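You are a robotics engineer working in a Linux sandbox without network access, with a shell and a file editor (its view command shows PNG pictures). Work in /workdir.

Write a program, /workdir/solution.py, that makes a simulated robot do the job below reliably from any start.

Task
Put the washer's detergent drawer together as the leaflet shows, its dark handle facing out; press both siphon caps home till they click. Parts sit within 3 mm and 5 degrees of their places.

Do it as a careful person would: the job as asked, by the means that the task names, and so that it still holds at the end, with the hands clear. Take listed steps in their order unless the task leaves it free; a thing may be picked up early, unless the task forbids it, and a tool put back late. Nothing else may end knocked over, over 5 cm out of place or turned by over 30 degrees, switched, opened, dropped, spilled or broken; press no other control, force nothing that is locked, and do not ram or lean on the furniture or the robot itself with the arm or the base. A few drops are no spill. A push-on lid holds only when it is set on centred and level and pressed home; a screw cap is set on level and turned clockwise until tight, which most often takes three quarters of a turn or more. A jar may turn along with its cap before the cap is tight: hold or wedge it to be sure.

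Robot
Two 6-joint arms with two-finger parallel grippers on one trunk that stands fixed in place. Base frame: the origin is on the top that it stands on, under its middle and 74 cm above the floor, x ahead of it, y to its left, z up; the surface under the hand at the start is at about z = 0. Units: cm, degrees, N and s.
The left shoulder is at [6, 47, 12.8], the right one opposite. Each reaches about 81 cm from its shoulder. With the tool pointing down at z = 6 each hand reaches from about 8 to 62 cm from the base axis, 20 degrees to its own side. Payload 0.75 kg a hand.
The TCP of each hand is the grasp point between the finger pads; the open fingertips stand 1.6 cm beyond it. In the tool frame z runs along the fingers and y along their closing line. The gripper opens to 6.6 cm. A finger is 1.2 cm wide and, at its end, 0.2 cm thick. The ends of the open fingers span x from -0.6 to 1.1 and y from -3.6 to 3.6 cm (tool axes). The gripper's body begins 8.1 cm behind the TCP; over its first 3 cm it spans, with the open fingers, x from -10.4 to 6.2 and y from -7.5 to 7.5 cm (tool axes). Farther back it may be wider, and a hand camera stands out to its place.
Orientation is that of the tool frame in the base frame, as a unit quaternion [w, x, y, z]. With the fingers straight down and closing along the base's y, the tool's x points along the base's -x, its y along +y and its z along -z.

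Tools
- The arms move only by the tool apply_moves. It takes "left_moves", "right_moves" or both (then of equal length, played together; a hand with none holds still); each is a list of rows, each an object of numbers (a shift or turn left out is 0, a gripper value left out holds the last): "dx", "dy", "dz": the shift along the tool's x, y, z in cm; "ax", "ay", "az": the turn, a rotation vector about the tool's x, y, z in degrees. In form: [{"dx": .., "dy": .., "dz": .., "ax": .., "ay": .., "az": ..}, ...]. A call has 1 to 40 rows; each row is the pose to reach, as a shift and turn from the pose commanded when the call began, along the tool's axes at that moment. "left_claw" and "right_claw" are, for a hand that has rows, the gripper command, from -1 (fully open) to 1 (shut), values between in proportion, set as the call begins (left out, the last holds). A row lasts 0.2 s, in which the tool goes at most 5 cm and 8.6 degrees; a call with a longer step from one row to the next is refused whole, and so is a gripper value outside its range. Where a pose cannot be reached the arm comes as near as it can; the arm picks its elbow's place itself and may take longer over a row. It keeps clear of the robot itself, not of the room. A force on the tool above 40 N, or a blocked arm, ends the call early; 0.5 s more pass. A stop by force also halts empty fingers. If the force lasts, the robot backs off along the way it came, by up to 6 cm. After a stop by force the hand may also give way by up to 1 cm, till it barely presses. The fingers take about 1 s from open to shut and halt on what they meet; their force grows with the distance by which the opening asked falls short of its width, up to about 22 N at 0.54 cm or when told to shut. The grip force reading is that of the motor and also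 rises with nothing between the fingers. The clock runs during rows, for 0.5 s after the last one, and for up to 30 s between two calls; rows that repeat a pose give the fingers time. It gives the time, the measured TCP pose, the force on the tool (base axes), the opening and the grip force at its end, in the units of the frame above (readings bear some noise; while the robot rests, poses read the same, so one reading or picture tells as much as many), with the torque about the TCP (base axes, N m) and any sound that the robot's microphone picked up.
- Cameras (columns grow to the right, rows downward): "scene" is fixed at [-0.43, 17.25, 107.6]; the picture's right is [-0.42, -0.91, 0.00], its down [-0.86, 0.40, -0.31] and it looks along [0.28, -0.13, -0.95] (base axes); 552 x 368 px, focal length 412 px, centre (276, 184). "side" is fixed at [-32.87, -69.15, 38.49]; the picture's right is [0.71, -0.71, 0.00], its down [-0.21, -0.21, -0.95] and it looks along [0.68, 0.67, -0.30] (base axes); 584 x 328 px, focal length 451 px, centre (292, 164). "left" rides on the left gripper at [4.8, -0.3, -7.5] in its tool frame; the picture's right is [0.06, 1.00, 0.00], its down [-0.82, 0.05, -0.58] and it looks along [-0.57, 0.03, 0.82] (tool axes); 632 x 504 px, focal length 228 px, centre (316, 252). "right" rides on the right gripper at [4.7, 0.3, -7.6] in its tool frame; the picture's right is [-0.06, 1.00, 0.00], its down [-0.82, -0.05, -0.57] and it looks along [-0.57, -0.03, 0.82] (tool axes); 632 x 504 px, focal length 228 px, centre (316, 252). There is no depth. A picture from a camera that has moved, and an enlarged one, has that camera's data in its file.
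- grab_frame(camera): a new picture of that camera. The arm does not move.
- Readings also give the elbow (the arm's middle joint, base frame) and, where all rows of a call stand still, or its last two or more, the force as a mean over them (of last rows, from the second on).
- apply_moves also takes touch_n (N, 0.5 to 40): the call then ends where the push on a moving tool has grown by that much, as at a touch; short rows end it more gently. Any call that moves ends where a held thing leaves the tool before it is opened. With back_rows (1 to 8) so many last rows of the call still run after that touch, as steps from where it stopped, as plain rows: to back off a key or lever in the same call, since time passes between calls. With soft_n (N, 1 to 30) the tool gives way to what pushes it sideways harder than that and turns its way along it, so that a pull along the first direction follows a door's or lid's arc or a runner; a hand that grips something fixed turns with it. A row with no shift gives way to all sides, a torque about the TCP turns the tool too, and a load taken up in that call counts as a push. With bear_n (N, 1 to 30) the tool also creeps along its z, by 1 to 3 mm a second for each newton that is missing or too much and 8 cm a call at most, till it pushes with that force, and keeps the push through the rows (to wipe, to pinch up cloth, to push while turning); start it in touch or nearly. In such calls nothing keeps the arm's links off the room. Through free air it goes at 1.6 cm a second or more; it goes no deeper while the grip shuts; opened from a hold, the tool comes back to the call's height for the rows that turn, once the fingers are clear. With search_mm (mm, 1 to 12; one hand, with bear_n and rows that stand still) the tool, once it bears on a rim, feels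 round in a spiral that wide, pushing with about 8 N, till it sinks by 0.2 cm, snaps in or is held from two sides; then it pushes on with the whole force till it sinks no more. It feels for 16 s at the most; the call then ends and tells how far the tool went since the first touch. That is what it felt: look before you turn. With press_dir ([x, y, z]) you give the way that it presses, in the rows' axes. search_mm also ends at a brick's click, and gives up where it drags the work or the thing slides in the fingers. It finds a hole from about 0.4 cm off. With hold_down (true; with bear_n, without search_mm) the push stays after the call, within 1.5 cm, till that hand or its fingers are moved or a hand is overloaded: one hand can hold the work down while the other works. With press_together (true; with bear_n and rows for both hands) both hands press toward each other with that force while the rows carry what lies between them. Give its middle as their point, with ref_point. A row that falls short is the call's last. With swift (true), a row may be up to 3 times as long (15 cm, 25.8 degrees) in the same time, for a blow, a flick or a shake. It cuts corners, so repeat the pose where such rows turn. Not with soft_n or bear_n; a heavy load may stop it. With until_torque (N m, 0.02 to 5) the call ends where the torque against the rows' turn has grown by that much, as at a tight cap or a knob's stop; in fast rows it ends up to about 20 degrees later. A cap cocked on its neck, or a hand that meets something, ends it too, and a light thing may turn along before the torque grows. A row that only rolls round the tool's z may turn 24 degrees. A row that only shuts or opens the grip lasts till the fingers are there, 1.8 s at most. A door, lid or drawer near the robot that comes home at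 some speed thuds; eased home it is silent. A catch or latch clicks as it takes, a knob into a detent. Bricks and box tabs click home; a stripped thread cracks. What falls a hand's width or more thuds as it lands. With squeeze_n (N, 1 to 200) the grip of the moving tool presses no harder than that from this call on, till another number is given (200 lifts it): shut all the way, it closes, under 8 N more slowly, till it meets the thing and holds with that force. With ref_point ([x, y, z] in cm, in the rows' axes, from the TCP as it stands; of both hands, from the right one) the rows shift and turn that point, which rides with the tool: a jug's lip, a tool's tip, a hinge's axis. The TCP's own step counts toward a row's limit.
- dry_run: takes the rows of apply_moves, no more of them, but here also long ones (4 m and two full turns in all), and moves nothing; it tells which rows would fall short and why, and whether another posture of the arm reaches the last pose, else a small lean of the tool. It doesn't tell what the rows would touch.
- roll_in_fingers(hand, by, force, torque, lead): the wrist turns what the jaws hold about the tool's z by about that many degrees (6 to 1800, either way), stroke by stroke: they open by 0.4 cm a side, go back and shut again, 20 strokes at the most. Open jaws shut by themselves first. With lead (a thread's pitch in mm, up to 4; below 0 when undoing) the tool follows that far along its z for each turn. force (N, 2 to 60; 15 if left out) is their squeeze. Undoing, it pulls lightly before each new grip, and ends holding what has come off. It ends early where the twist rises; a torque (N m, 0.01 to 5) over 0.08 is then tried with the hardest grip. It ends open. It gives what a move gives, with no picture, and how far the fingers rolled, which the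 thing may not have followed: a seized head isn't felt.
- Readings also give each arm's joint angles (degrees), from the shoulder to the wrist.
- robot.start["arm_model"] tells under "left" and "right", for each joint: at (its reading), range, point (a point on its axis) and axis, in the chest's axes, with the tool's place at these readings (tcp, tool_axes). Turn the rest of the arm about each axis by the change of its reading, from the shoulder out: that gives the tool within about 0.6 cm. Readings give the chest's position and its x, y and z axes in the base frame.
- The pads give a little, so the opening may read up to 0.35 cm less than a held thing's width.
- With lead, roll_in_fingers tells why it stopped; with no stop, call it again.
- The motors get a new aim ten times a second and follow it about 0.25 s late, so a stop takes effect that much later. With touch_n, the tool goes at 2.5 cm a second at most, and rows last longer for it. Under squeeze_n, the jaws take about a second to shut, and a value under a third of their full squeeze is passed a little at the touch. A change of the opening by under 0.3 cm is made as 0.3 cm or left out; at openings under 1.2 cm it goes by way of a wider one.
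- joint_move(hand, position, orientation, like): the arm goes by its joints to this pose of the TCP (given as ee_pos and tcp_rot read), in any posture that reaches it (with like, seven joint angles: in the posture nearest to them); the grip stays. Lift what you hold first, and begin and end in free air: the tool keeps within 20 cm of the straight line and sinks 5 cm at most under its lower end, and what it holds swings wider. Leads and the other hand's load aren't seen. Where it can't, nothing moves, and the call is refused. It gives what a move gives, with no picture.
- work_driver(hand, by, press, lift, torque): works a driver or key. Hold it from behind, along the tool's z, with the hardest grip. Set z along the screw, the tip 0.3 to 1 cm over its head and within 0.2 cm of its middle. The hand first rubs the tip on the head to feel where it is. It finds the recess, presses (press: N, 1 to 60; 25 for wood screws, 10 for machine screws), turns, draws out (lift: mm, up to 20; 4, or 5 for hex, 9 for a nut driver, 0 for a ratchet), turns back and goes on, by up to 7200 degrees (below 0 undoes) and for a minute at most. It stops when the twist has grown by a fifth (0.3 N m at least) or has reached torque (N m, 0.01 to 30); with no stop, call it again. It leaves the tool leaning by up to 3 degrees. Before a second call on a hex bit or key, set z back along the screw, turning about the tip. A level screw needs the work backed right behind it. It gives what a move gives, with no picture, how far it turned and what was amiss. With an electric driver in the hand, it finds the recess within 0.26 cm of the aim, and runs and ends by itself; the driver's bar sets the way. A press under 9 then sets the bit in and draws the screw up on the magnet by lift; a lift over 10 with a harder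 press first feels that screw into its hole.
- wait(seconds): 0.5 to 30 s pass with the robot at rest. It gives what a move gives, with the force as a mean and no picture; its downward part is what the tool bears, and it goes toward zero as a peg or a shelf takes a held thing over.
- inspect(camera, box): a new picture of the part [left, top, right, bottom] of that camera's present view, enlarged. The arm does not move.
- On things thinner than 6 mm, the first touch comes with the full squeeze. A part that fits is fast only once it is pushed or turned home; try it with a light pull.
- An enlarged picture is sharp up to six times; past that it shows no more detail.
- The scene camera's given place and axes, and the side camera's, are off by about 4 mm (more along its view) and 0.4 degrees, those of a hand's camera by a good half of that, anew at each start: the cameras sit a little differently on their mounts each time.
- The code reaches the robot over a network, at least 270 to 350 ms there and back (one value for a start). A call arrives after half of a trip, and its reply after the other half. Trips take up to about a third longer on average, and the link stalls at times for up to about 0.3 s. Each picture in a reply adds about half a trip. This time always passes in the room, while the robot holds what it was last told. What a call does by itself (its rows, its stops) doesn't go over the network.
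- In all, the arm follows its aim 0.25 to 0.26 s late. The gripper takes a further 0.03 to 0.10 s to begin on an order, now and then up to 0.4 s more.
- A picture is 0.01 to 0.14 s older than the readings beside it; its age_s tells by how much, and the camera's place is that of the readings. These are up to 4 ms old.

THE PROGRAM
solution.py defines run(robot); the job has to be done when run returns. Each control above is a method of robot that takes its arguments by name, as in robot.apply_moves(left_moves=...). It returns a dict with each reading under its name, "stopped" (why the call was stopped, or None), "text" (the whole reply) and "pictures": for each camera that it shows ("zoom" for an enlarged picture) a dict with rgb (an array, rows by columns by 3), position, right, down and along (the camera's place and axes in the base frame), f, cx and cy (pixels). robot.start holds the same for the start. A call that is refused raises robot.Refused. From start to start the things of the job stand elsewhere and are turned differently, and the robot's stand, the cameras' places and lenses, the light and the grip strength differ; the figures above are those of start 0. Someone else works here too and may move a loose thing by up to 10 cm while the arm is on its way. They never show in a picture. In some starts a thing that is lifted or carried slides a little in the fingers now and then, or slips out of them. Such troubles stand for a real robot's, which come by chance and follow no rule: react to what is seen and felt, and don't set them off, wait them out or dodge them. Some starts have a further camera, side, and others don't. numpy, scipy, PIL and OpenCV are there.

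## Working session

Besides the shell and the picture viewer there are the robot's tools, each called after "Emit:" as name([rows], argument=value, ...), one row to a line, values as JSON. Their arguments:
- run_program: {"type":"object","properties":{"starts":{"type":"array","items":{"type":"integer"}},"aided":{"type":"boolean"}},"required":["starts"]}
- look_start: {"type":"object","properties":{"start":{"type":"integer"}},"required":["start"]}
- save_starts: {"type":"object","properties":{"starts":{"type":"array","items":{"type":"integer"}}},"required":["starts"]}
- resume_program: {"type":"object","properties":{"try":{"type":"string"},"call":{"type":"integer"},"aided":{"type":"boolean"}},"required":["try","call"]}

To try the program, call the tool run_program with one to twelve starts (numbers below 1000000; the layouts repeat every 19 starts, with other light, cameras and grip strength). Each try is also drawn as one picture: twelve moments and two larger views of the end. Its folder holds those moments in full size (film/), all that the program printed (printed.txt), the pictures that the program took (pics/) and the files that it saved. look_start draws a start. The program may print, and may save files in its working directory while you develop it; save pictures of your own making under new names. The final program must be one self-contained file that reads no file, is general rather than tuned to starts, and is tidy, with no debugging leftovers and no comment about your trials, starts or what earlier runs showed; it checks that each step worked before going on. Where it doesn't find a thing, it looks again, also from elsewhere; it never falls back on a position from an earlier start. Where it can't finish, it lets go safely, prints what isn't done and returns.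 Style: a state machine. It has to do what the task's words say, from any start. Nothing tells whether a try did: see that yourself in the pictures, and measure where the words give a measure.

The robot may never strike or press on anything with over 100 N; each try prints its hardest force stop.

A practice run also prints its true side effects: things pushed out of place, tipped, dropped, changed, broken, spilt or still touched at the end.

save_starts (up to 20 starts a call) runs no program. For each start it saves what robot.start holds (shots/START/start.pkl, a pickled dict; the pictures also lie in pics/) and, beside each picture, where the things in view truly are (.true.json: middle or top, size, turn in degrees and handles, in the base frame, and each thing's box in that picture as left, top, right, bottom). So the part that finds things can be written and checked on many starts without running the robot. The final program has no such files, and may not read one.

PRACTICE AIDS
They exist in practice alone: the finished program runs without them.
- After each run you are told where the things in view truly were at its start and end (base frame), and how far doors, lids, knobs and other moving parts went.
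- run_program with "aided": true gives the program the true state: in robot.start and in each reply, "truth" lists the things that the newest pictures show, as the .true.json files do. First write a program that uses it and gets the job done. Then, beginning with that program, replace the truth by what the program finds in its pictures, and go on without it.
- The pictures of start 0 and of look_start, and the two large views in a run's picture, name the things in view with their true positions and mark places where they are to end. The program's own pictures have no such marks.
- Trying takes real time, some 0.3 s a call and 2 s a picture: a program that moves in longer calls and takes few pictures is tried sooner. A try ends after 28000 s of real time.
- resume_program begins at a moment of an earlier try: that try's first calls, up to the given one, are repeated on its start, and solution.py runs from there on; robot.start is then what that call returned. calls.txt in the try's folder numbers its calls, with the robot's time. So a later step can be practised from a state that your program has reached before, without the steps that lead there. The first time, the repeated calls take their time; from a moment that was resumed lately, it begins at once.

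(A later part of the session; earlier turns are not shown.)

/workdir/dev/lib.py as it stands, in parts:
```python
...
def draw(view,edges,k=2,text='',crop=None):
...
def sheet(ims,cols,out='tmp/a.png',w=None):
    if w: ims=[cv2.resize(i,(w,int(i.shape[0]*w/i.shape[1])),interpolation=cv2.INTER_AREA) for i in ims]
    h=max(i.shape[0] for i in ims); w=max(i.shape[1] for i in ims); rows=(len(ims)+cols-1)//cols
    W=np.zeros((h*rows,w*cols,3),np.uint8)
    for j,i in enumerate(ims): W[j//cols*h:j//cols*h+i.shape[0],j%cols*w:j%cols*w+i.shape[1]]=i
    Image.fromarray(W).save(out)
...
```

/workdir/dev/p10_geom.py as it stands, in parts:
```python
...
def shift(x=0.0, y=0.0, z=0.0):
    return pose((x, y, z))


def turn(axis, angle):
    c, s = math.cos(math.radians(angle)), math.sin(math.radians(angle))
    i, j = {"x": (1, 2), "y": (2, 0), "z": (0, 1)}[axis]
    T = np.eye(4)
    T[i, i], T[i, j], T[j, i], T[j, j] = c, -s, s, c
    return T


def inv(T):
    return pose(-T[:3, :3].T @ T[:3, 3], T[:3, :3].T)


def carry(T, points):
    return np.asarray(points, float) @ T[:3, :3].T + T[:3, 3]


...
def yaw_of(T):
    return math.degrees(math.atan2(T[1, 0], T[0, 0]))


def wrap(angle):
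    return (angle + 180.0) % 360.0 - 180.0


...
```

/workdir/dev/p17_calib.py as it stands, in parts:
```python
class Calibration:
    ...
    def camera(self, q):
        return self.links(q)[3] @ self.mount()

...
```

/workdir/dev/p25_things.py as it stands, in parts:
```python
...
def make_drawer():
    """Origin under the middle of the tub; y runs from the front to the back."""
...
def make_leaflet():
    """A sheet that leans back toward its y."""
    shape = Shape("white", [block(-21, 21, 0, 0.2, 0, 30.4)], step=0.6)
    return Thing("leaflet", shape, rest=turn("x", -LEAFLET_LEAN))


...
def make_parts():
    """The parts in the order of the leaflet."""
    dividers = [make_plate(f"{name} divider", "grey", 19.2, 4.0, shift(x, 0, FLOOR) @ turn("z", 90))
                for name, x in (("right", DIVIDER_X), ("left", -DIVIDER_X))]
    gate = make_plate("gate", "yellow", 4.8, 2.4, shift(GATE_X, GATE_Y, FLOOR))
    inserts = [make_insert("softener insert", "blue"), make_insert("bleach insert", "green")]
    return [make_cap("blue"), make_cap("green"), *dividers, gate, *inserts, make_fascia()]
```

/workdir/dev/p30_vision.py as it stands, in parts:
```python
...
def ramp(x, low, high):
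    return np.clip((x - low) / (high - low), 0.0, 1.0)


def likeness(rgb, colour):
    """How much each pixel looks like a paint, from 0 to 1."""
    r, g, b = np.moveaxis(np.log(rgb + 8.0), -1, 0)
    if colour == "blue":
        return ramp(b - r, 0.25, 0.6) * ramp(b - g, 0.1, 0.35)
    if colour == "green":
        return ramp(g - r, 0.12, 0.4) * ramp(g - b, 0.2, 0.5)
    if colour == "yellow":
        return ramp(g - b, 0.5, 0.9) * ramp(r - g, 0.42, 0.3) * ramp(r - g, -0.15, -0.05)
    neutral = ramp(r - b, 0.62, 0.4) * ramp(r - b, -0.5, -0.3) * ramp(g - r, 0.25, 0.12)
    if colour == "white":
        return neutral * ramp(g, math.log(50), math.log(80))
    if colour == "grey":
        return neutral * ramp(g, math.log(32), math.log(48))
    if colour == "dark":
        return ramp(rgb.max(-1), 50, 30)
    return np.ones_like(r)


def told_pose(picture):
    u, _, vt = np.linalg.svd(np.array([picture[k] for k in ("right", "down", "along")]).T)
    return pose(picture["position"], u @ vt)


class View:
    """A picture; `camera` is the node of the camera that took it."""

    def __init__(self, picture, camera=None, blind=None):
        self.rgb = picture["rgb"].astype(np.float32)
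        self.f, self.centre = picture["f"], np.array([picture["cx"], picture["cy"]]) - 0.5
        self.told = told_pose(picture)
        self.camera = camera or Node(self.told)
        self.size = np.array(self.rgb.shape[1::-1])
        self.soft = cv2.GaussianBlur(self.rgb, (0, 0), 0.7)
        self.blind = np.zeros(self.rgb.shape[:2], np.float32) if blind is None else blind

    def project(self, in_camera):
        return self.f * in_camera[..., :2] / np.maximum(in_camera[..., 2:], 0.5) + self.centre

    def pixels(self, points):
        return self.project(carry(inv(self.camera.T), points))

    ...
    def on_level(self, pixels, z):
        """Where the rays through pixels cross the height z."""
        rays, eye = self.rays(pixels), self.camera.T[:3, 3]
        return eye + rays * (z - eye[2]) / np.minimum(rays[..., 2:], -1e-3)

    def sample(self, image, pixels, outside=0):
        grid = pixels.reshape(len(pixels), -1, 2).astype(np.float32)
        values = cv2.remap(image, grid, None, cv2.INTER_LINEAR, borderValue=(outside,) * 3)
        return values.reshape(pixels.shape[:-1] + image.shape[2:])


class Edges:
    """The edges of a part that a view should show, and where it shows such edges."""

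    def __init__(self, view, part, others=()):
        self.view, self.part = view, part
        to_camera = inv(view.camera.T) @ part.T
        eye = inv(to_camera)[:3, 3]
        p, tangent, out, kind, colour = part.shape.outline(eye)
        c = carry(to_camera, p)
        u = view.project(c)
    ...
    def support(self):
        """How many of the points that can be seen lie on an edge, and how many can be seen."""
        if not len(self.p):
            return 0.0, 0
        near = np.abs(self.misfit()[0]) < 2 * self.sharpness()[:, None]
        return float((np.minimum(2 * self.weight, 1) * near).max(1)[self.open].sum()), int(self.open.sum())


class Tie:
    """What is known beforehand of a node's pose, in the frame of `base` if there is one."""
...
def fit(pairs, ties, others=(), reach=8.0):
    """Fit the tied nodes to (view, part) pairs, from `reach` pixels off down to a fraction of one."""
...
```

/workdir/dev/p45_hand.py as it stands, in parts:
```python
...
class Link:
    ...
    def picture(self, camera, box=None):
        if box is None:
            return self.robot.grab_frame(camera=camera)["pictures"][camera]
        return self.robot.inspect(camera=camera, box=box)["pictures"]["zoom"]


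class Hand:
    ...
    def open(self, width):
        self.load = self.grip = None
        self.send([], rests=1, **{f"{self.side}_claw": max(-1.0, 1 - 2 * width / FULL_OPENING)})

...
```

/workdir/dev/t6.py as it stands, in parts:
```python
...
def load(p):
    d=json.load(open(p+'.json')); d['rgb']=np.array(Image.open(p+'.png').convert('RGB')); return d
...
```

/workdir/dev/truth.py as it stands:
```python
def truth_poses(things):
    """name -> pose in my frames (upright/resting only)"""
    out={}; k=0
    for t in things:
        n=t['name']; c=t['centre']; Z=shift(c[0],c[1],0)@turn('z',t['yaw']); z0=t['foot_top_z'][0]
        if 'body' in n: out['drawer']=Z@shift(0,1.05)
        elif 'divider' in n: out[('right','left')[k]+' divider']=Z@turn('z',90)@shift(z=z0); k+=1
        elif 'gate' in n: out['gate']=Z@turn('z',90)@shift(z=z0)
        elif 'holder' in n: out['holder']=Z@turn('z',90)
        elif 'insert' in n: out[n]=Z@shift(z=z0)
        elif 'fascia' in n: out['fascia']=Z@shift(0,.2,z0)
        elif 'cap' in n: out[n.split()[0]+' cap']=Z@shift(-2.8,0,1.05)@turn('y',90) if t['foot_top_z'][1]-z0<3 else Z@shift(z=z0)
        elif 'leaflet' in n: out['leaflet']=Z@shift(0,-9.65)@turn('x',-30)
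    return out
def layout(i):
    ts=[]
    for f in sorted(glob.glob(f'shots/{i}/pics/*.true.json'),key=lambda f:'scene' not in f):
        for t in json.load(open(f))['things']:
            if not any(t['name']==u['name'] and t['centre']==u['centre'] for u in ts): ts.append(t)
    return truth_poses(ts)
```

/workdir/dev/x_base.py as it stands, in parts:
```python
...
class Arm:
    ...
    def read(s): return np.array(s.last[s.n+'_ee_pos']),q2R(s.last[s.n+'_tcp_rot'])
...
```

View /workdir/tmp/a.png

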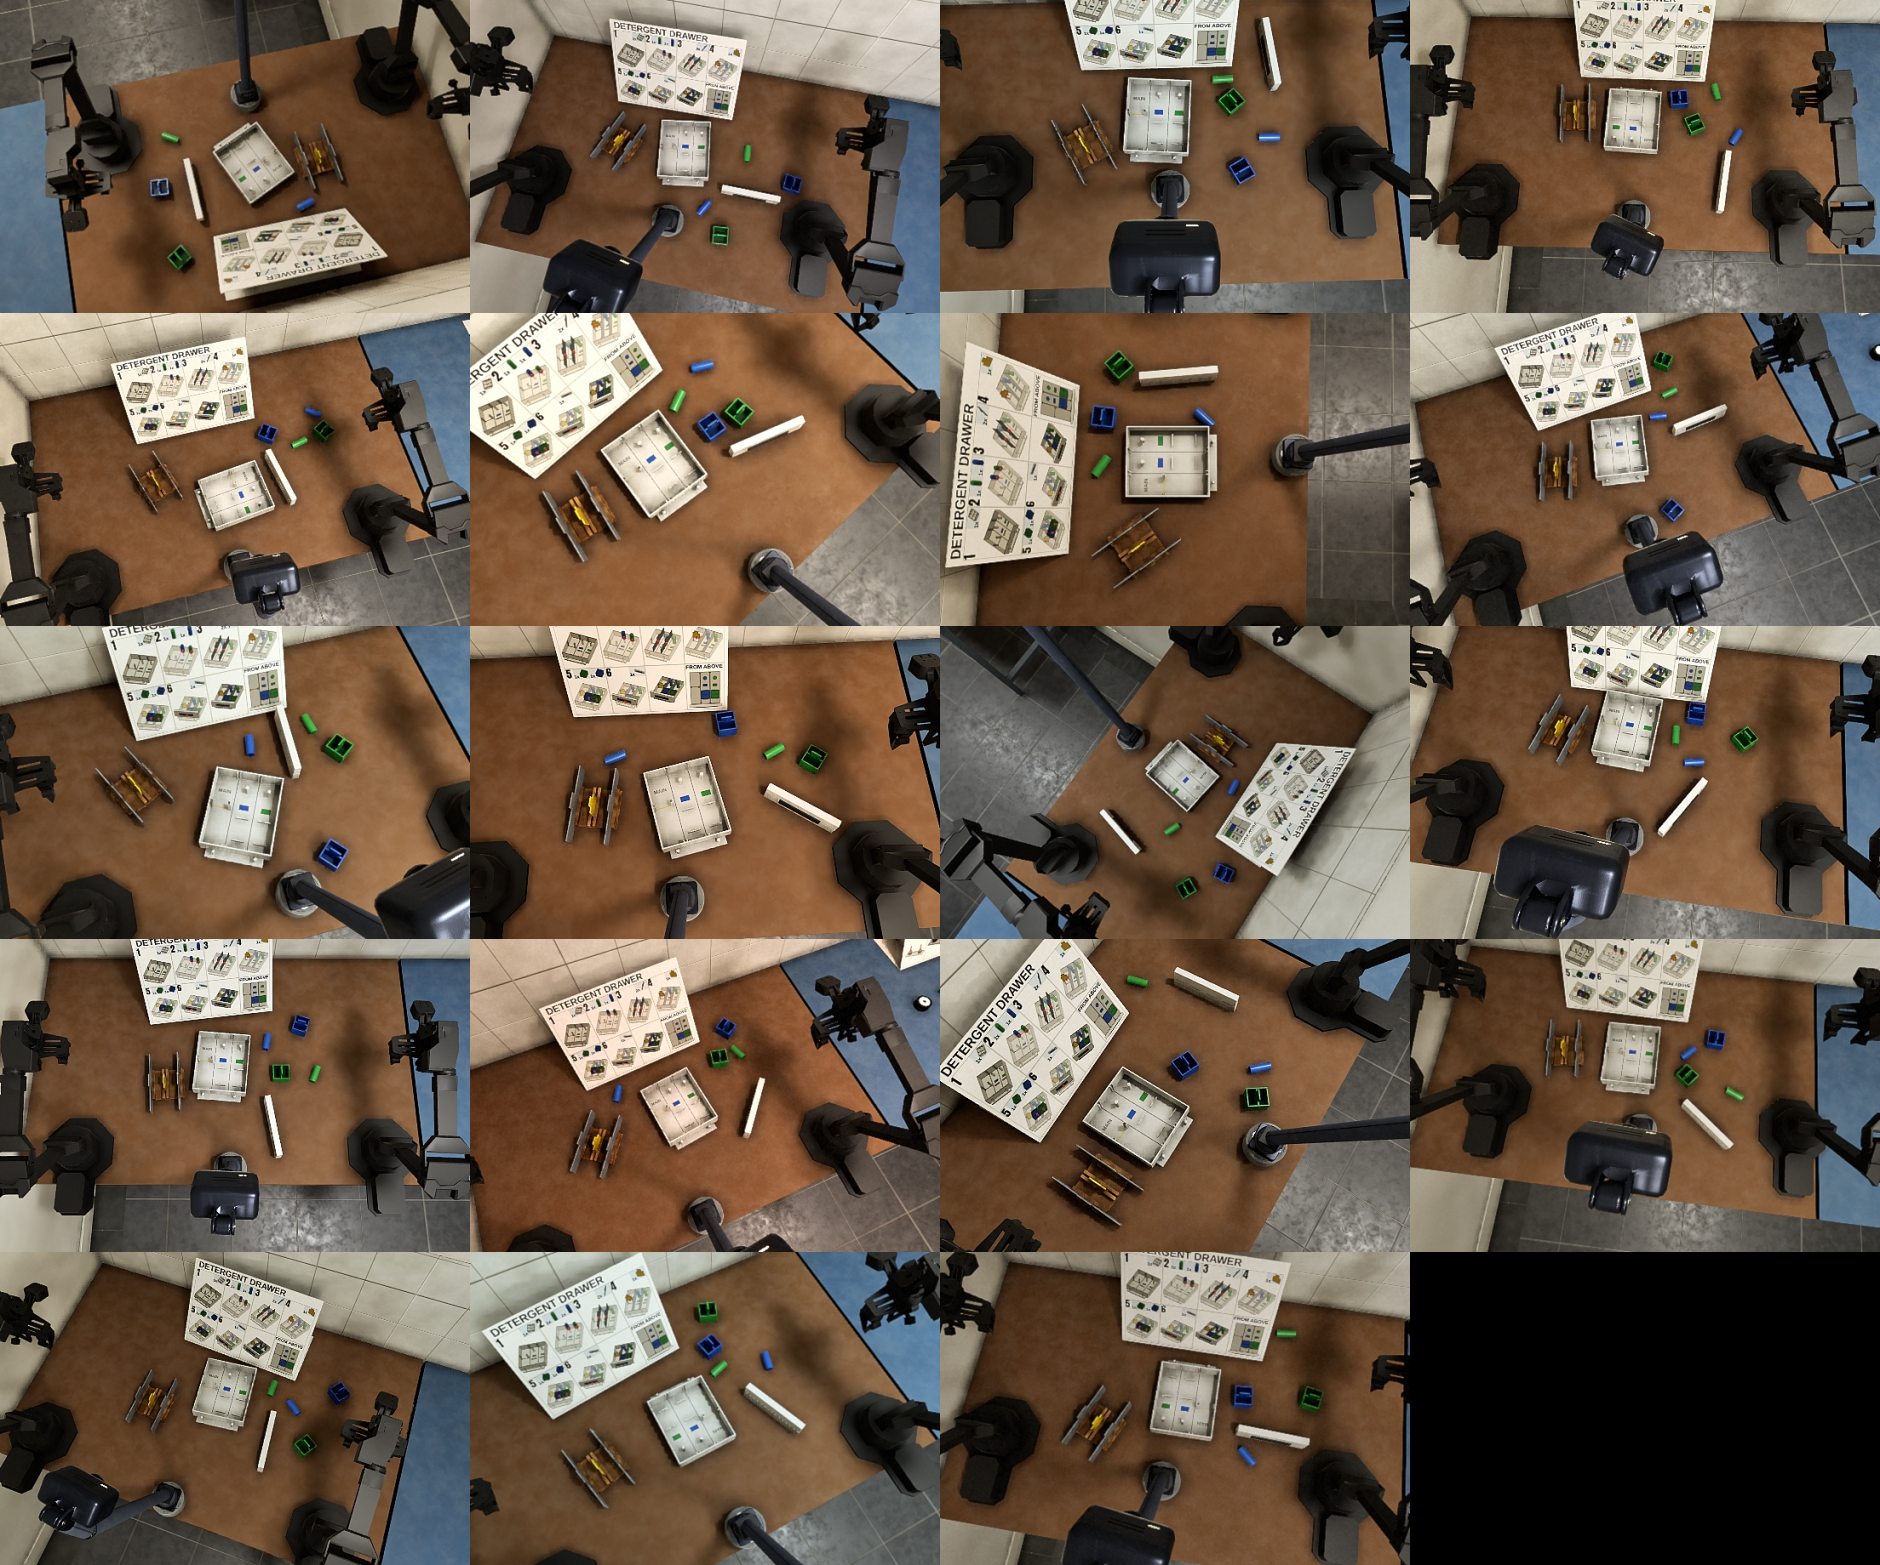

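```bash
cd /workdir && cat > dev/sc.py <<'E'
from lib import *
exec(open('dev/truth.py').read())
def scene(L):
    d=pickle.load(open(f'data/scene{L}.pkl','rb')); d['P']=layout(L)
    if 'leaflet' not in d['P']: d['P']['leaflet']={0:shift(52.3,.8)@turn('z',-91),7:shift(54.9,1)@turn('z',-88)}[L]@shift(0,-9.65)@turn('x',-30)
    return d
def zoomed(d,box):
    p=dict(d['full']); l,t,r,b=box; k=min(552/(r-l),368/(b-t)); w,h=round((r-l)*k),round((b-t)*k)
    p['rgb']=cv2.resize(d['big'][4*t:4*b,4*l:4*r],(w,h),interpolation=cv2.INTER_AREA if k<4 else cv2.INTER_CUBIC)
    p['f'],p['cx'],p['cy']=p['f']*k,(p['cx']-l)*k,(p['cy']-t)*k; return p
E
cat > dev/t15.py <<'E'
from sc import *
ims=[]
for L in range(19):
    d=scene(L); v=View(d['full']); P=d['P']
    def col(T,pts):
        c=v.sample(v.soft,v.pixels(carry(T,pts))[None])[0]; l=np.log(np.median(c,0)+8); return '%3.0f %5.2f %5.2f'%(np.median(c[:,1]),l[0]-l[2],l[0]-l[1])
    g=np.array([[x,y,0] for x in range(5,45,2) for y in range(-36,38,3)])
    print('%2d'%L,'table',col(np.eye(4),g),'| drawer',col(P['drawer'],[[x,y,.4] for x in range(-6,7) for y in range(-7,8)]),'| leaflet',col(P['leaflet'],[[x,0,z] for x in range(-19,20) for z in range(1,12)]), '| bright', np.round(np.log(np.percentile(v.soft.reshape(-1,3),98,axis=0)+8)@[[1,1],[0,-1],[-1,0]],2))
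    u=v.pixels(P['gate'][:3,3]+[0,0,2]); s=v.f/110*14; box=np.r_[u-s,u+s].clip(0,[552,368,552,368]).astype(int); ims.append(cv2.resize(zoomed(d,box)['rgb'],(300,300)))
sheet(ims,5)
E
python dev/t15.py
```

```text
 0 table  65  0.82  0.37 | drawer 180  0.14  0.05 | leaflet 162  0.22  0.07 | bright [0.15 0.05]
 1 table  71  0.70  0.34 | drawer 194  0.07  0.03 | leaflet 184  0.12  0.05 | bright [0.08 0.04]
 2 table  77  0.63  0.29 | drawer 198  0.03 -0.02 | leaflet 194  0.06 -0.00 | bright [ 0.02 -0.01]
 3 table  79  0.76  0.36 | drawer 201  0.10  0.02 | leaflet 188  0.14  0.03 | bright [0.09 0.03]
 4 table  86  0.78  0.37 | drawer 223  0.11  0.04 | leaflet 203  0.16  0.05 | bright [0.1  0.03]
 5 table  99  0.80  0.37 | drawer 226  0.13  0.05 | leaflet 222  0.14  0.04 | bright [0.06 0.  ]
 6 table  74  0.83  0.38 | drawer 190  0.14  0.05 | leaflet 169  0.21  0.07 | bright [0.13 0.05]
 7 table  81  0.70  0.33 | drawer 210  0.06  0.02 | leaflet 207  0.10  0.03 | bright [0.07 0.02]
 8 table  92  0.68  0.30 | drawer 212  0.04 -0.01 | leaflet 203  0.10  0.02 | bright [ 0.03 -0.01]
 9 table  79  0.85  0.40 | drawer 204  0.16  0.07 | leaflet 191  0.21  0.08 | bright [0.15 0.07]
10 table  66  0.68  0.31 | drawer 187  0.03 -0.01 | leaflet 162  0.08  0.00 | bright [ 0.04 -0.  ]
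11 table  81  0.73  0.34 | drawer 208  0.08  0.01 | leaflet 185  0.13  0.03 | bright [0.07 0.02]
12 table  85  0.70  0.33 | drawer 211  0.04 -0.00 | leaflet 184  0.11  0.02 | bright [0.04 0.01]
13 table  75  0.91  0.46 | drawer 206  0.20  0.10 | leaflet 200  0.22  0.10 | bright [0.16 0.08]
14 table  78  0.75  0.35 | drawer 190  0.08  0.02 | leaflet 189  0.14  0.04 | bright [0.07 0.02]
15 table  72  0.74  0.34 | drawer 183  0.11  0.03 | leaflet 179  0.14  0.04 | bright [0.11 0.04]
16 table  65  0.78  0.34 | drawer 176  0.10  0.01 | leaflet 152  0.17  0.05 | bright [0.09 0.02]
17 table  83  0.62  0.26 | drawer 203 -0.01 -0.04 | leaflet 189  0.03 -0.03 | bright [-0.01 -0.03]
18 table  59  0.75  0.35 | drawer 172  0.09  0.03 | leaflet 167  0.13  0.04 | bright [0.09 0.03]
```

View /workdir/tmp/a.png

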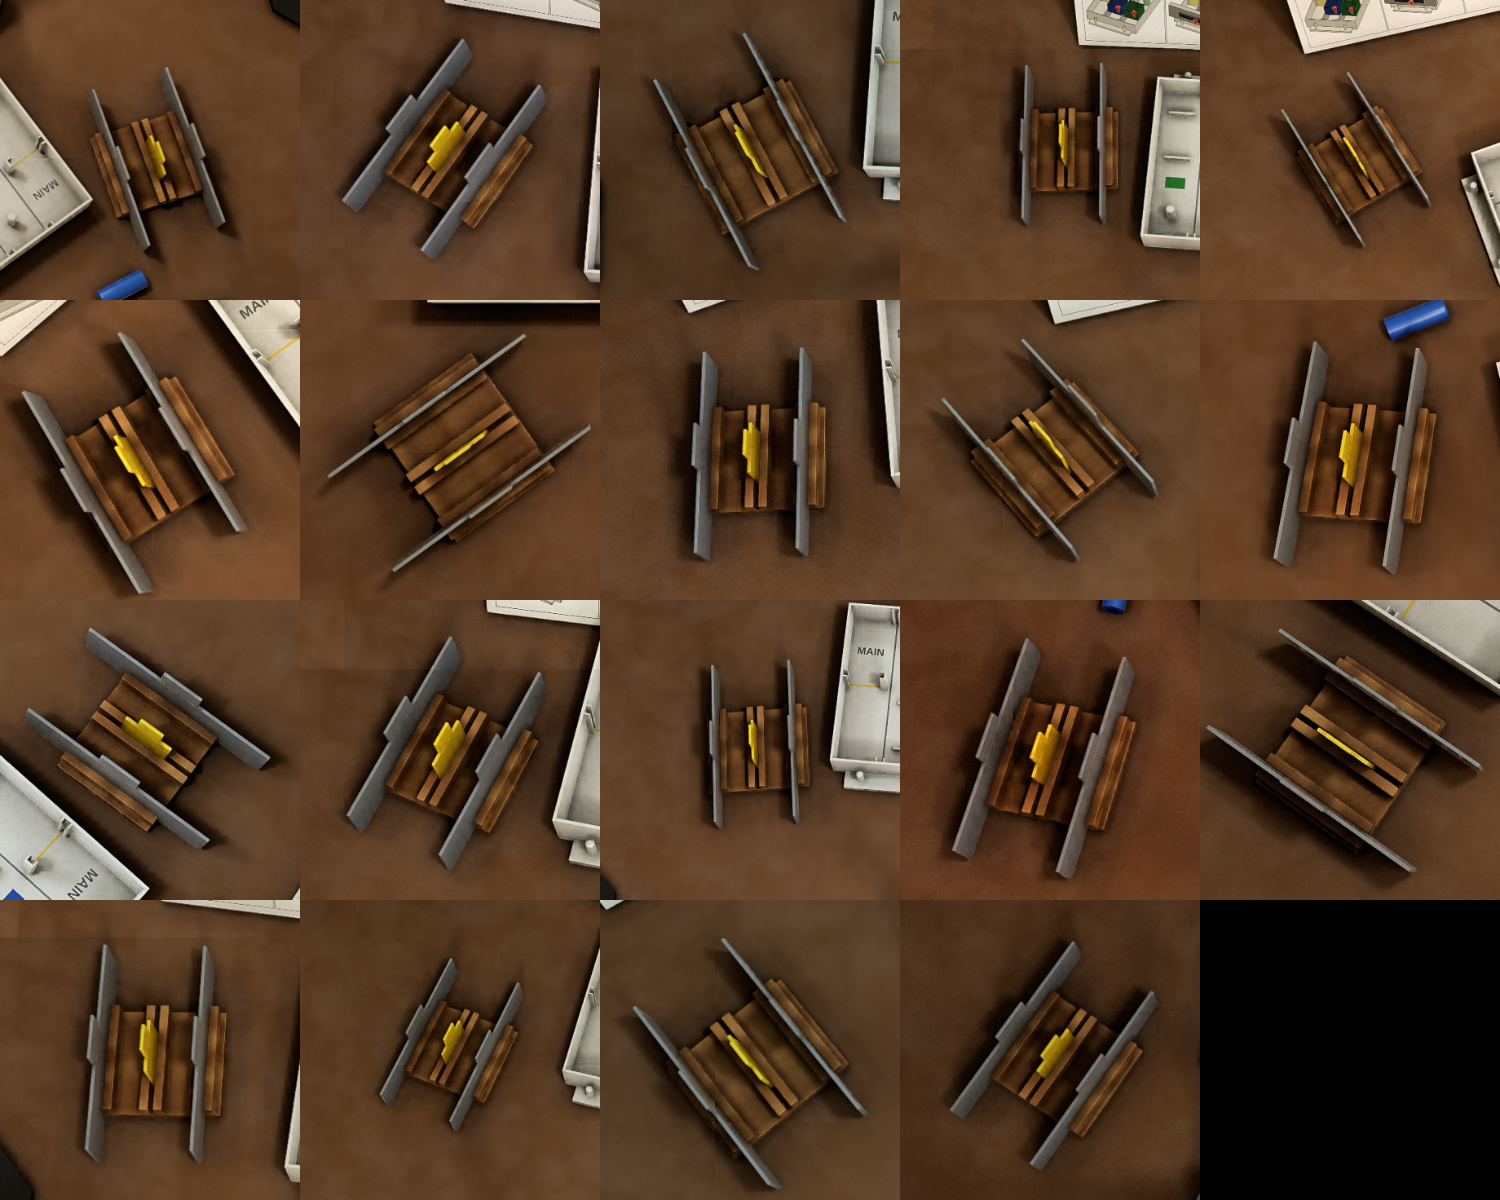

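```bash
cd /workdir && python - <<'E'
import re
s=open('dev/p30_vision.py').read()
s=s.replace('''    neutral = ramp(r - b, 0.62, 0.4) * ramp(r - b, -0.5, -0.3) * ramp(g - r, 0.25, 0.12)''','''    neutral = ramp(r - b, 0.54, 0.32) * ramp(r - b, -0.5, -0.3) * ramp(g - r, 0.25, 0.12)''')
s=s.replace('''        return neutral * ramp(g, math.log(32), math.log(48))''','''        return neutral * ramp(g, math.log(28), math.log(40))''')
s=s.replace('''ramp(g - b, 0.5, 0.9) * ramp(r - g, 0.42, 0.3) * ramp(r - g, -0.15, -0.05)''','''ramp(g - b, 0.5, 0.9) * ramp(r - g, 0.36, 0.24) * ramp(r - g, -0.15, -0.05)''')
s=s.replace('''def told_pose(picture):''','''def white_balance(rgb):
    """The gains that make the brightest things in a picture neutral."""
    pixels = rgb.reshape(-1, 3).astype(np.float32)
    brightness = pixels.sum(1)
    low, high = np.percentile(brightness, (94, 98))
    white = pixels[(brightness >= low) & (brightness <= high)].mean(0)
    return np.clip(white[1] / white, 0.8, 1.25)


def told_pose(picture):''')
s=s.replace('''    def __init__(self, picture, camera=None, blind=None):
        self.rgb = picture["rgb"].astype(np.float32)
''','''    def __init__(self, picture, camera=None, gains=1.0):
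        self.rgb = picture["rgb"].astype(np.float32) * gains
''')
s=s.replace('''        self.blind = np.zeros(self.rgb.shape[:2], np.float32) if blind is None else blind
''','''        self.blind = np.zeros(self.rgb.shape[:2], np.float32)
''')
s=s.replace('''    def sample(self, image, pixels, outside=0):
        grid = pixels.reshape(len(pixels), -1, 2).astype(np.float32)
        values = cv2.remap(image, grid, None, cv2.INTER_LINEAR, borderValue=(outside,) * 3)
        return values.reshape(pixels.shape[:-1] + image.shape[2:])
''','''    def sample(self, image, pixels, outside=0):
        grid = pixels.reshape(len(pixels), -1, 2).astype(np.float32)
        values = cv2.remap(image, grid, None, cv2.INTER_LINEAR, borderValue=(outside,) * 3)
        return values.reshape(pixels.shape[:-1] + image.shape[2:])

    def cover(self, clouds):
        """A mask of the outlines around clouds of points."""
        mask = np.zeros_like(self.blind)
        for points in clouds:
            c = carry(inv(self.camera.T), points)
            if c[:, 2].min() > 1.0:
                hull = cv2.convexHull(np.clip(self.project(c), -2e4, 2e4).round().astype(np.int32))
                cv2.fillConvexPoly(mask, hull, 1.0)
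        return mask
''')
open('dev/p30_vision.py','w').write(s)
E
cat > dev/p35_find.py <<'E'
# ----------------------------------------------------------------------------
# Finding a thing that rests on the table
# ----------------------------------------------------------------------------

TABLE = np.array([[-12.0, -60.0], [75.0, 62.0]])


@functools.lru_cache(maxsize=None)
def probes(thing):
    """For a thing at rest: points within it, and pairs of points beside it of which one always shows what is behind."""
    shape, rng = thing.shape, np.random.default_rng(0)
    sizes = np.sort(shape.boxes[:, 1] - shape.boxes[:, 0])
    areas = sizes[:, 1] * sizes[:, 2]
    boxes = shape.boxes[rng.choice(len(areas), 60, p=areas / areas.sum())]
    inner = boxes[:, 0] + (boxes[:, 1] - boxes[:, 0]) * rng.uniform(0.04, 0.96, (60, 3))
    upright = int(np.argmax(np.abs(thing.rest[2, :3])))
    pairs = []
    for along, across in itertools.permutations([i for i in range(3) if i != upright]):
        low, high = shape.bounds[:, along]
        for t, side in itertools.product(np.linspace(0.1, 0.9, 3 + int((high - low) / 5)), (0, 1)):
            pair = shape.bounds.copy()
            pair[:, along], pair[:, across] = low + t * (high - low), shape.bounds[side, across] + (1.6 * side - 0.8)
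            pairs.append(pair)
    return carry(thing.rest, inner), carry(thing.rest, pairs)


def resting(thing, place):
    """The pose of a thing at (x, y, yaw)."""
    return shift(*place[:2]) @ turn("z", place[2]) @ thing.rest


def place_of(thing, T):
    level = T @ inv(thing.rest)
    return np.r_[level[:2, 3], yaw_of(level)]


class Silhouette:
    """Rates places (x, y, yaw) of a thing by how well its paint fills its outline in a view."""

    def __init__(self, view, thing, others):
        self.view, self.thing = view, thing
        clouds = [carry(other.T, other.shape.corners) for other in others if other is not thing and other.shape.colour != "wood"]
        self.unsure = np.maximum(view.blind, view.cover(clouds)) > 0
        self.paint = likeness(view.soft, thing.shape.colour).astype(np.float32)
        self.inner = np.where(self.unsure, np.float32(0.5), self.paint)
        self.outer = np.where(self.unsure, np.float32(0.25), self.paint)

    def _values(self, image, outside, places, points):
        c, s = np.cos(np.radians(places[:, 2:])), np.sin(np.radians(places[:, 2:]))
        x, y, z = points.reshape(-1, 3).T
        moved = np.stack([places[:, :1] + c * x - s * y, places[:, 1:2] + s * x + c * y, 0 * c + z], -1)
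        return self.view.sample(image, self.view.pixels(moved), outside).reshape(len(places), *points.shape[:-1])

    def rate(self, places):
        inner, pairs = probes(self.thing)
        return np.concatenate([self._values(self.inner, 0.5, some, inner).mean(1)
                               - self._values(self.outer, 0.25, some, pairs).min(2).mean(1)
                               for some in np.array_split(places, 1 + len(places) // 4000)])

    def guesses(self, count=3):
        """The poses that rate best, from different spots."""
        inner, rng = probes(self.thing)[0], np.random.default_rng(0)
        middle, radius = inner.mean(0), np.ptp(inner[:, :2], axis=0).max() / 2
        cell = float(np.clip(np.ptp(inner[:, :2], axis=0).min() / 8, 0.5, 2.0))
        seeds = self.view.on_level(np.argwhere((self.paint > 0.4) & ~self.unsure)[:, ::-1], middle[2])[:, :2]
        seeds = np.unique(np.round(seeds[((seeds > TABLE[0]) & (seeds < TABLE[1])).all(1)] / cell), axis=0) * cell
        if not len(seeds):
            return []
        step = min(15.0, math.degrees(1.5 * cell / radius))
        places = np.concatenate([np.c_[seeds - carry(turn("z", yaw), middle)[:2], np.full(len(seeds), yaw)]
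                                 for yaw in np.arange(0, 360 if self.thing.name == "leaflet" else 180, step)])
        rates, found = self.rate(places), []
        for _ in range(count):
            best = places[rates.argmax()]
            rates[np.linalg.norm(places[:, :2] - best[:2], axis=1) < 3.0] = -1
            for spread in (1.0, 0.7, 0.4, 0.2):
                near = np.r_[[best], best + spread * rng.normal(size=(200, 3)) * (cell, cell, step)]
                best = near[self.rate(near).argmax()]
            found.append((self.rate(best[None])[0], resting(self.thing, best)))
        return [T for rate, T in sorted(found, key=lambda item: -item[0]) if rate > 0.35]


def table_tie(thing, cm=2.0, degrees=15.0):
    """The tie of a thing that rests on the table: it can slide and turn, but hardly tilt."""
    upright = np.abs(thing.T[2, :3]) > 0.8
    return Tie(thing, np.where(upright, 0.03, cm), np.where(upright, degrees, 0.3))


def share(edges):
    """How much of the edges that can be seen fits, from 0 to 1; a few points count for little."""
    fitting, seen = np.sum([e.support() for e in edges], 0)
    return fitting / (seen + 6)
E
cat > dev/t16.py <<'E'
from sc import *
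ims=[]
for L in eval(sys.argv[1]):
    d=scene(L); G=white_balance(d['full']['rgb']); v=View(d['full'],gains=G); P=d['P']; t0=time.time()
    parts=make_parts(); known=[]; s=''
    order=[make_leaflet(),make_drawer()]+[parts[i] for i in (7,5,6,0,1,4,2,3)]
    def zv(c,r):
        u=v.pixels(c); k=v.f/np.linalg.norm(c-v.camera.T[:3,3])*r; return View(zoomed(d,np.r_[u-k,u+k].clip(0,[552,368,552,368]).round().astype(int)),gains=G)
    E=[]
    for t in order:
        w=zv(parts[4].middle(),14) if 'divider' in t.name else v
        S=Silhouette(w,t,known); g=S.guesses()
        if not g: s+=' | %s NONE'%t.name; continue
        r=[S.rate(place_of(t,T)[None])[0] for T in g]
        t.T=g[0]; z=zv(t.middle(),np.linalg.norm(np.ptp(t.shape.bounds,axis=0))/2+2); res=[]
        for T in [g[0]]+([g[0]@t.backward] if t.name=='drawer' else []):
            t.T=T; ed,cov=fit([(z,t)],[table_tie(t)],known,reach=0.8*z.f/110); res.append((share(ed),t.T))
        sh,t.T=max(res,key=lambda a:a[0]); known.append(t); E.append(Edges(v,t))
        names=[n for n in P if n.split()[-1]==t.name.split()[-1]] if 'divider' in t.name else [t.name]
        e=min(np.linalg.norm(carry(P[n],t.shape.middle)-t.middle()) for n in names); a=place_of(t,t.T)[2]-place_of(t,P[names[0]])[2]; a=wrap(a) if t.name in('drawer','leaflet') else wrap(2*a)/2
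        s+=' |%s %.1f/%.1f %s %.1f %.0f'%(t.name[:2],r[0],(r+[0])[1],'/'.join('%.2f'%x[0] for x in res),e,a)
    print(L,s.replace('0.','.'),'%.0fs'%(time.time()-t0)); ims.append(draw(v,E,1))
sheet(ims,4,w=470)
E
python dev/t16.py "range(19)"
```

```text
0  |le 1.0/.9 .44 .7 -3 |dr .9/.8 .66/.64 1.9 -180 |fa 1.0/.9 .87 1.1 0 |so .6/.5 .35 1.2 -5 |bl 1.0/.9 .54 1.2 90 |bl 1.0/.5 .71 .8 -1 |gr .9/.7 .88 1.0 0 |ga .8/.5 .70 .8 -1 |ri 1.0/1.0 .79 .9 -0 |le 1.0/.9 .81 .9 -0 1s
1  |le 1.0/1.0 .01 63.1 -3 |dr 1.0/.6 .55/.57 1.3 0 |fa 1.0/.8 .83 .9 -0 |so 1.0/1.0 .93 .7 -0 |bl .9/.8 .77 .7 -0 |bl 1.0/1.0 .74 .6 -0 |gr 1.0/.9 .77 .7 -0 |ga .9/.5 .76 .7 0 |ri 1.0/1.0 .82 .7 0 |le 1.0/1.0 .82 .7 -0 2s
2  |le .9/.8 .14 19.3 78 |dr .7/.6 .16/.14 3.1 -165 |fa .9/.9 .68 .3 0 |so 1.0/1.0 .87 .1 -0 |bl 1.0/1.0 .52 .3 -89 |bl .9/.7 .86 .1 0 |gr .8/.5 .91 .1 -0 |ga .8/.5 .93 .1 1 |ri 1.0/.9 .94 .1 0 |le .9/.8 .78 .1 0 1s
3  |le 1.0/1.0 .57 1.9 5 |dr 1.0/.6 .95/.77 1.7 -0 |fa 1.0/1.0 .94 1.2 -0 |so 1.0/1.0 .29 1.6 -83 |bl 1.0/.9 .91 1.6 -1 |bl 1.0/1.0 .95 1.7 -0 |gr 1.0/.9 .96 1.6 -1 |ga .9/.7 .75 1.7 0 |ri 1.0/1.0 .84 1.7 -0 |le 1.0/.9 .86 1.7 -0 1s
4  |le 1.0/1.0 .52 1.4 2 |dr 1.0/1.0 .98/.86 1.0 -0 |fa 1.0/.9 .76 .9 -0 |so 1.0/1.0 .90 1.1 -0 |bl .9/.7 .91 1.1 0 |bl .9/.6 .84 1.1 0 |gr .9/.9 .86 1.1 -0 |ga .6/.5 .91 1.0 -1 |ri 1.0/1.0 .94 1.1 -0 |le 1.0/.8 .94 1.1 -0 1s
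5  |le .9/.9 .40 1.8 -2 |dr 1.0/1.0 .58/.62 1.6 1 |fa 1.0/.9 .79 1.5 1 |so 1.0/1.0 .94 1.3 1 |bl .9/.9 .81 1.3 1 |bl 1.0/.9 .86 1.4 0 |gr .9/.8 .82 1.4 -0 |ga .9/.9 .74 1.4 1 |ri 1.0/1.0 .80 1.4 1 |le 1.0/1.0 .82 1.4 1 1s
6  |le 1.0/1.0 .65 .9 0 |dr 1.0/.8 .65/.58 .4 -179 |fa 1.0/1.0 .74 .6 1 |so 1.0/1.0 .96 .7 0 |bl 1.0/1.0 .97 .5 1 |bl .9/.9 .91 .7 -90 |gr 1.0/.6 .80 .7 1 |ga .8/.5 .86 .8 1 |ri 1.0/.9 .93 .8 1 |le .9/.9 .93 .9 1 1s
7  |le 1.0/1.0 .45 .8 -2 |dr 1.0/.6 .52/.53 1.5 -0 |fa 1.0/.8 .97 .4 1 |so .9/.5 .43 .4 -90 |bl 1.0/1.0 .87 .1 0 |bl 1.0/.8 .83 .2 0 |gr .9/.8 .85 .1 0 |ga .9/.8 .77 .2 0 |ri 1.0/1.0 .84 .2 -0 |le 1.0/1.0 .83 .2 -0 1s
8  |le .9/.9 .51 1.2 -4 |dr 1.0/1.0 .52/.53 1.1 0 |fa 1.0/.9 .57 1.1 -0 |so 1.0/.9 .96 .5 0 |bl 1.0/1.0 .93 .6 0 |bl 1.0/.9 .94 .5 -0 |gr 1.0/.8 .95 .6 0 |ga .9/.8 .94 .5 -0 |ri 1.0/1.0 .94 .5 -0 |le .7/.7 .72 .5 -0 1s
9  |le .9/.9 .49 1.9 -3 |dr 1.0/1.0 .58/.58 1.7 -1 |fa 1.0/.8 .98 .5 0 |so .9/.8 .88 .6 -0 |bl .9/.9 .94 .7 0 |bl 1.0/.6 .83 .4 -0 |gr .9/.9 .94 .6 -0 |ga .8/.5 .78 .4 0 |ri 1.0/1.0 .82 .4 -0 |le 1.0/.9 .83 .4 -0 1s
10  |le 1.0/1.0 .35 2.9 0 |dr 1.0/.6 .62/.64 2.9 -0 |fa 1.0/1.0 .80 1.5 0 |so 1.0/1.0 .88 1.3 0 |bl 1.0/1.0 .94 1.4 -0 |bl 1.0/.5 .91 1.4 -1 |gr 1.0/.9 .77 1.4 0 |ga .9/.4 .67 1.4 -1 |ri 1.0/1.0 .82 1.4 -1 |le 1.0/1.0 .81 1.4 -1 1s
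11  |le .9/.8 .13 17.8 87 |dr .6/.6 .04/.04 75.4 -102 |fa 1.0/.9 .94 .4 0 |so 1.0/1.0 .93 .0 -1 |bl 1.0/1.0 .91 .1 -0 |bl .9/.5 .87 .1 -0 |gr 1.0/.5 .96 .0 0 |ga .8/.5 .77 .2 1 |ri 1.0/1.0 .82 .1 -0 |le 1.0/1.0 .83 .1 -0 2s
12  |le 1.0/1.0 .28 .4 -5 |dr 1.0/.6 .55/.57 .5 0 |fa 1.0/1.0 .97 .9 -0 |so 1.0/1.0 .83 1.2 0 |bl 1.0/.9 .96 1.0 0 |bl 1.0/1.0 .95 1.2 0 |gr 1.0/1.0 .95 1.1 0 |ga .6/.5 .74 1.0 1 |ri 1.0/1.0 .85 1.0 0 |le 1.0/.9 .88 1.0 0 1s
13  |le 1.0/1.0 .42 1.0 3 |dr 1.0/.7 .57/.55 .6 180 |fa 1.0/.9 .90 .6 0 |so 1.0/1.0 .91 .8 0 |bl 1.0/.9 .87 .7 -0 |bl 1.0/1.0 .93 .6 -0 |gr 1.0/.9 .86 .7 0 |ga .7/.5 .67 .4 1 |ri 1.0/1.0 .82 .5 1 |le 1.0/.9 .81 .5 1 1s
14  |le 1.0/1.0 .36 .6 0 |dr 1.0/.9 .60/.60 1.0 -0 |fa 1.0/.9 .70 .1 -1 |so 1.0/1.0 .95 .2 0 |bl .7/.5 .79 .3 -1 |bl .9/.7 .94 .2 -1 |gr 1.0/.9 .92 .1 -0 |ga .4/.4 .88 .4 -0 |ri 1.0/1.0 .93 .4 -0 |le 1.0/1.0 .93 .4 -0 1s
15  |le .9/.9 .22 2.1 2 |dr 1.0/1.0 .57/.58 1.6 -0 |fa 1.0/.8 .95 .2 0 |so 1.0/.5 .88 .2 -0 |bl 1.0/1.0 .90 .1 0 |bl 1.0/1.0 .92 .2 -0 |gr .9/.8 .85 .2 -0 |ga .8/.8 .76 .1 1 |ri 1.0/1.0 .82 .1 1 |le 1.0/1.0 .83 .1 1 1s
16  |le .9/.8 .07 37.0 30 |dr 1.0/1.0 .59/.57 1.2 180 |fa 1.0/1.0 .97 .7 -1 |so 1.0/1.0 .96 .7 -1 |bl 1.0/1.0 .95 .7 -0 |bl 1.0/.8 .92 .8 -1 |gr 1.0/.6 .96 .9 -1 |ga .6/.5 .76 1.2 1 |ri 1.0/1.0 .83 1.1 0 |le 1.0/.9 .82 1.2 0 2s
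17  |le 1.0/1.0 .40 1.5 2 |dr 1.0/.6 .99/.80 .8 0 |fa 1.0/1.0 .86 .9 0 |so 1.0/1.0 .32 1.1 89 |bl 1.0/.8 .88 1.0 -0 |bl 1.0/1.0 .88 1.0 0 |gr 1.0/.9 .81 1.0 -0 |ga 1.0/.8 .94 .8 0 |ri 1.0/1.0 .94 .8 0 |le 1.0/.9 .80 .8 0 1s
18  |le 1.0/1.0 .44 1.1 -4 |dr 1.0/.6 .96/.77 .5 0 |fa 1.0/.9 .90 .4 -0 |so 1.0/1.0 .83 .6 0 |bl 1.0/1.0 .91 .6 -1 |bl 1.0/.9 .77 .6 -0 |gr .9/.7 .75 .7 0 |ga 1.0/.5 .71 .5 -1 |ri 1.0/1.0 .82 .5 -1 |le 1.0/1.0 .83 .5 -1 1s
```

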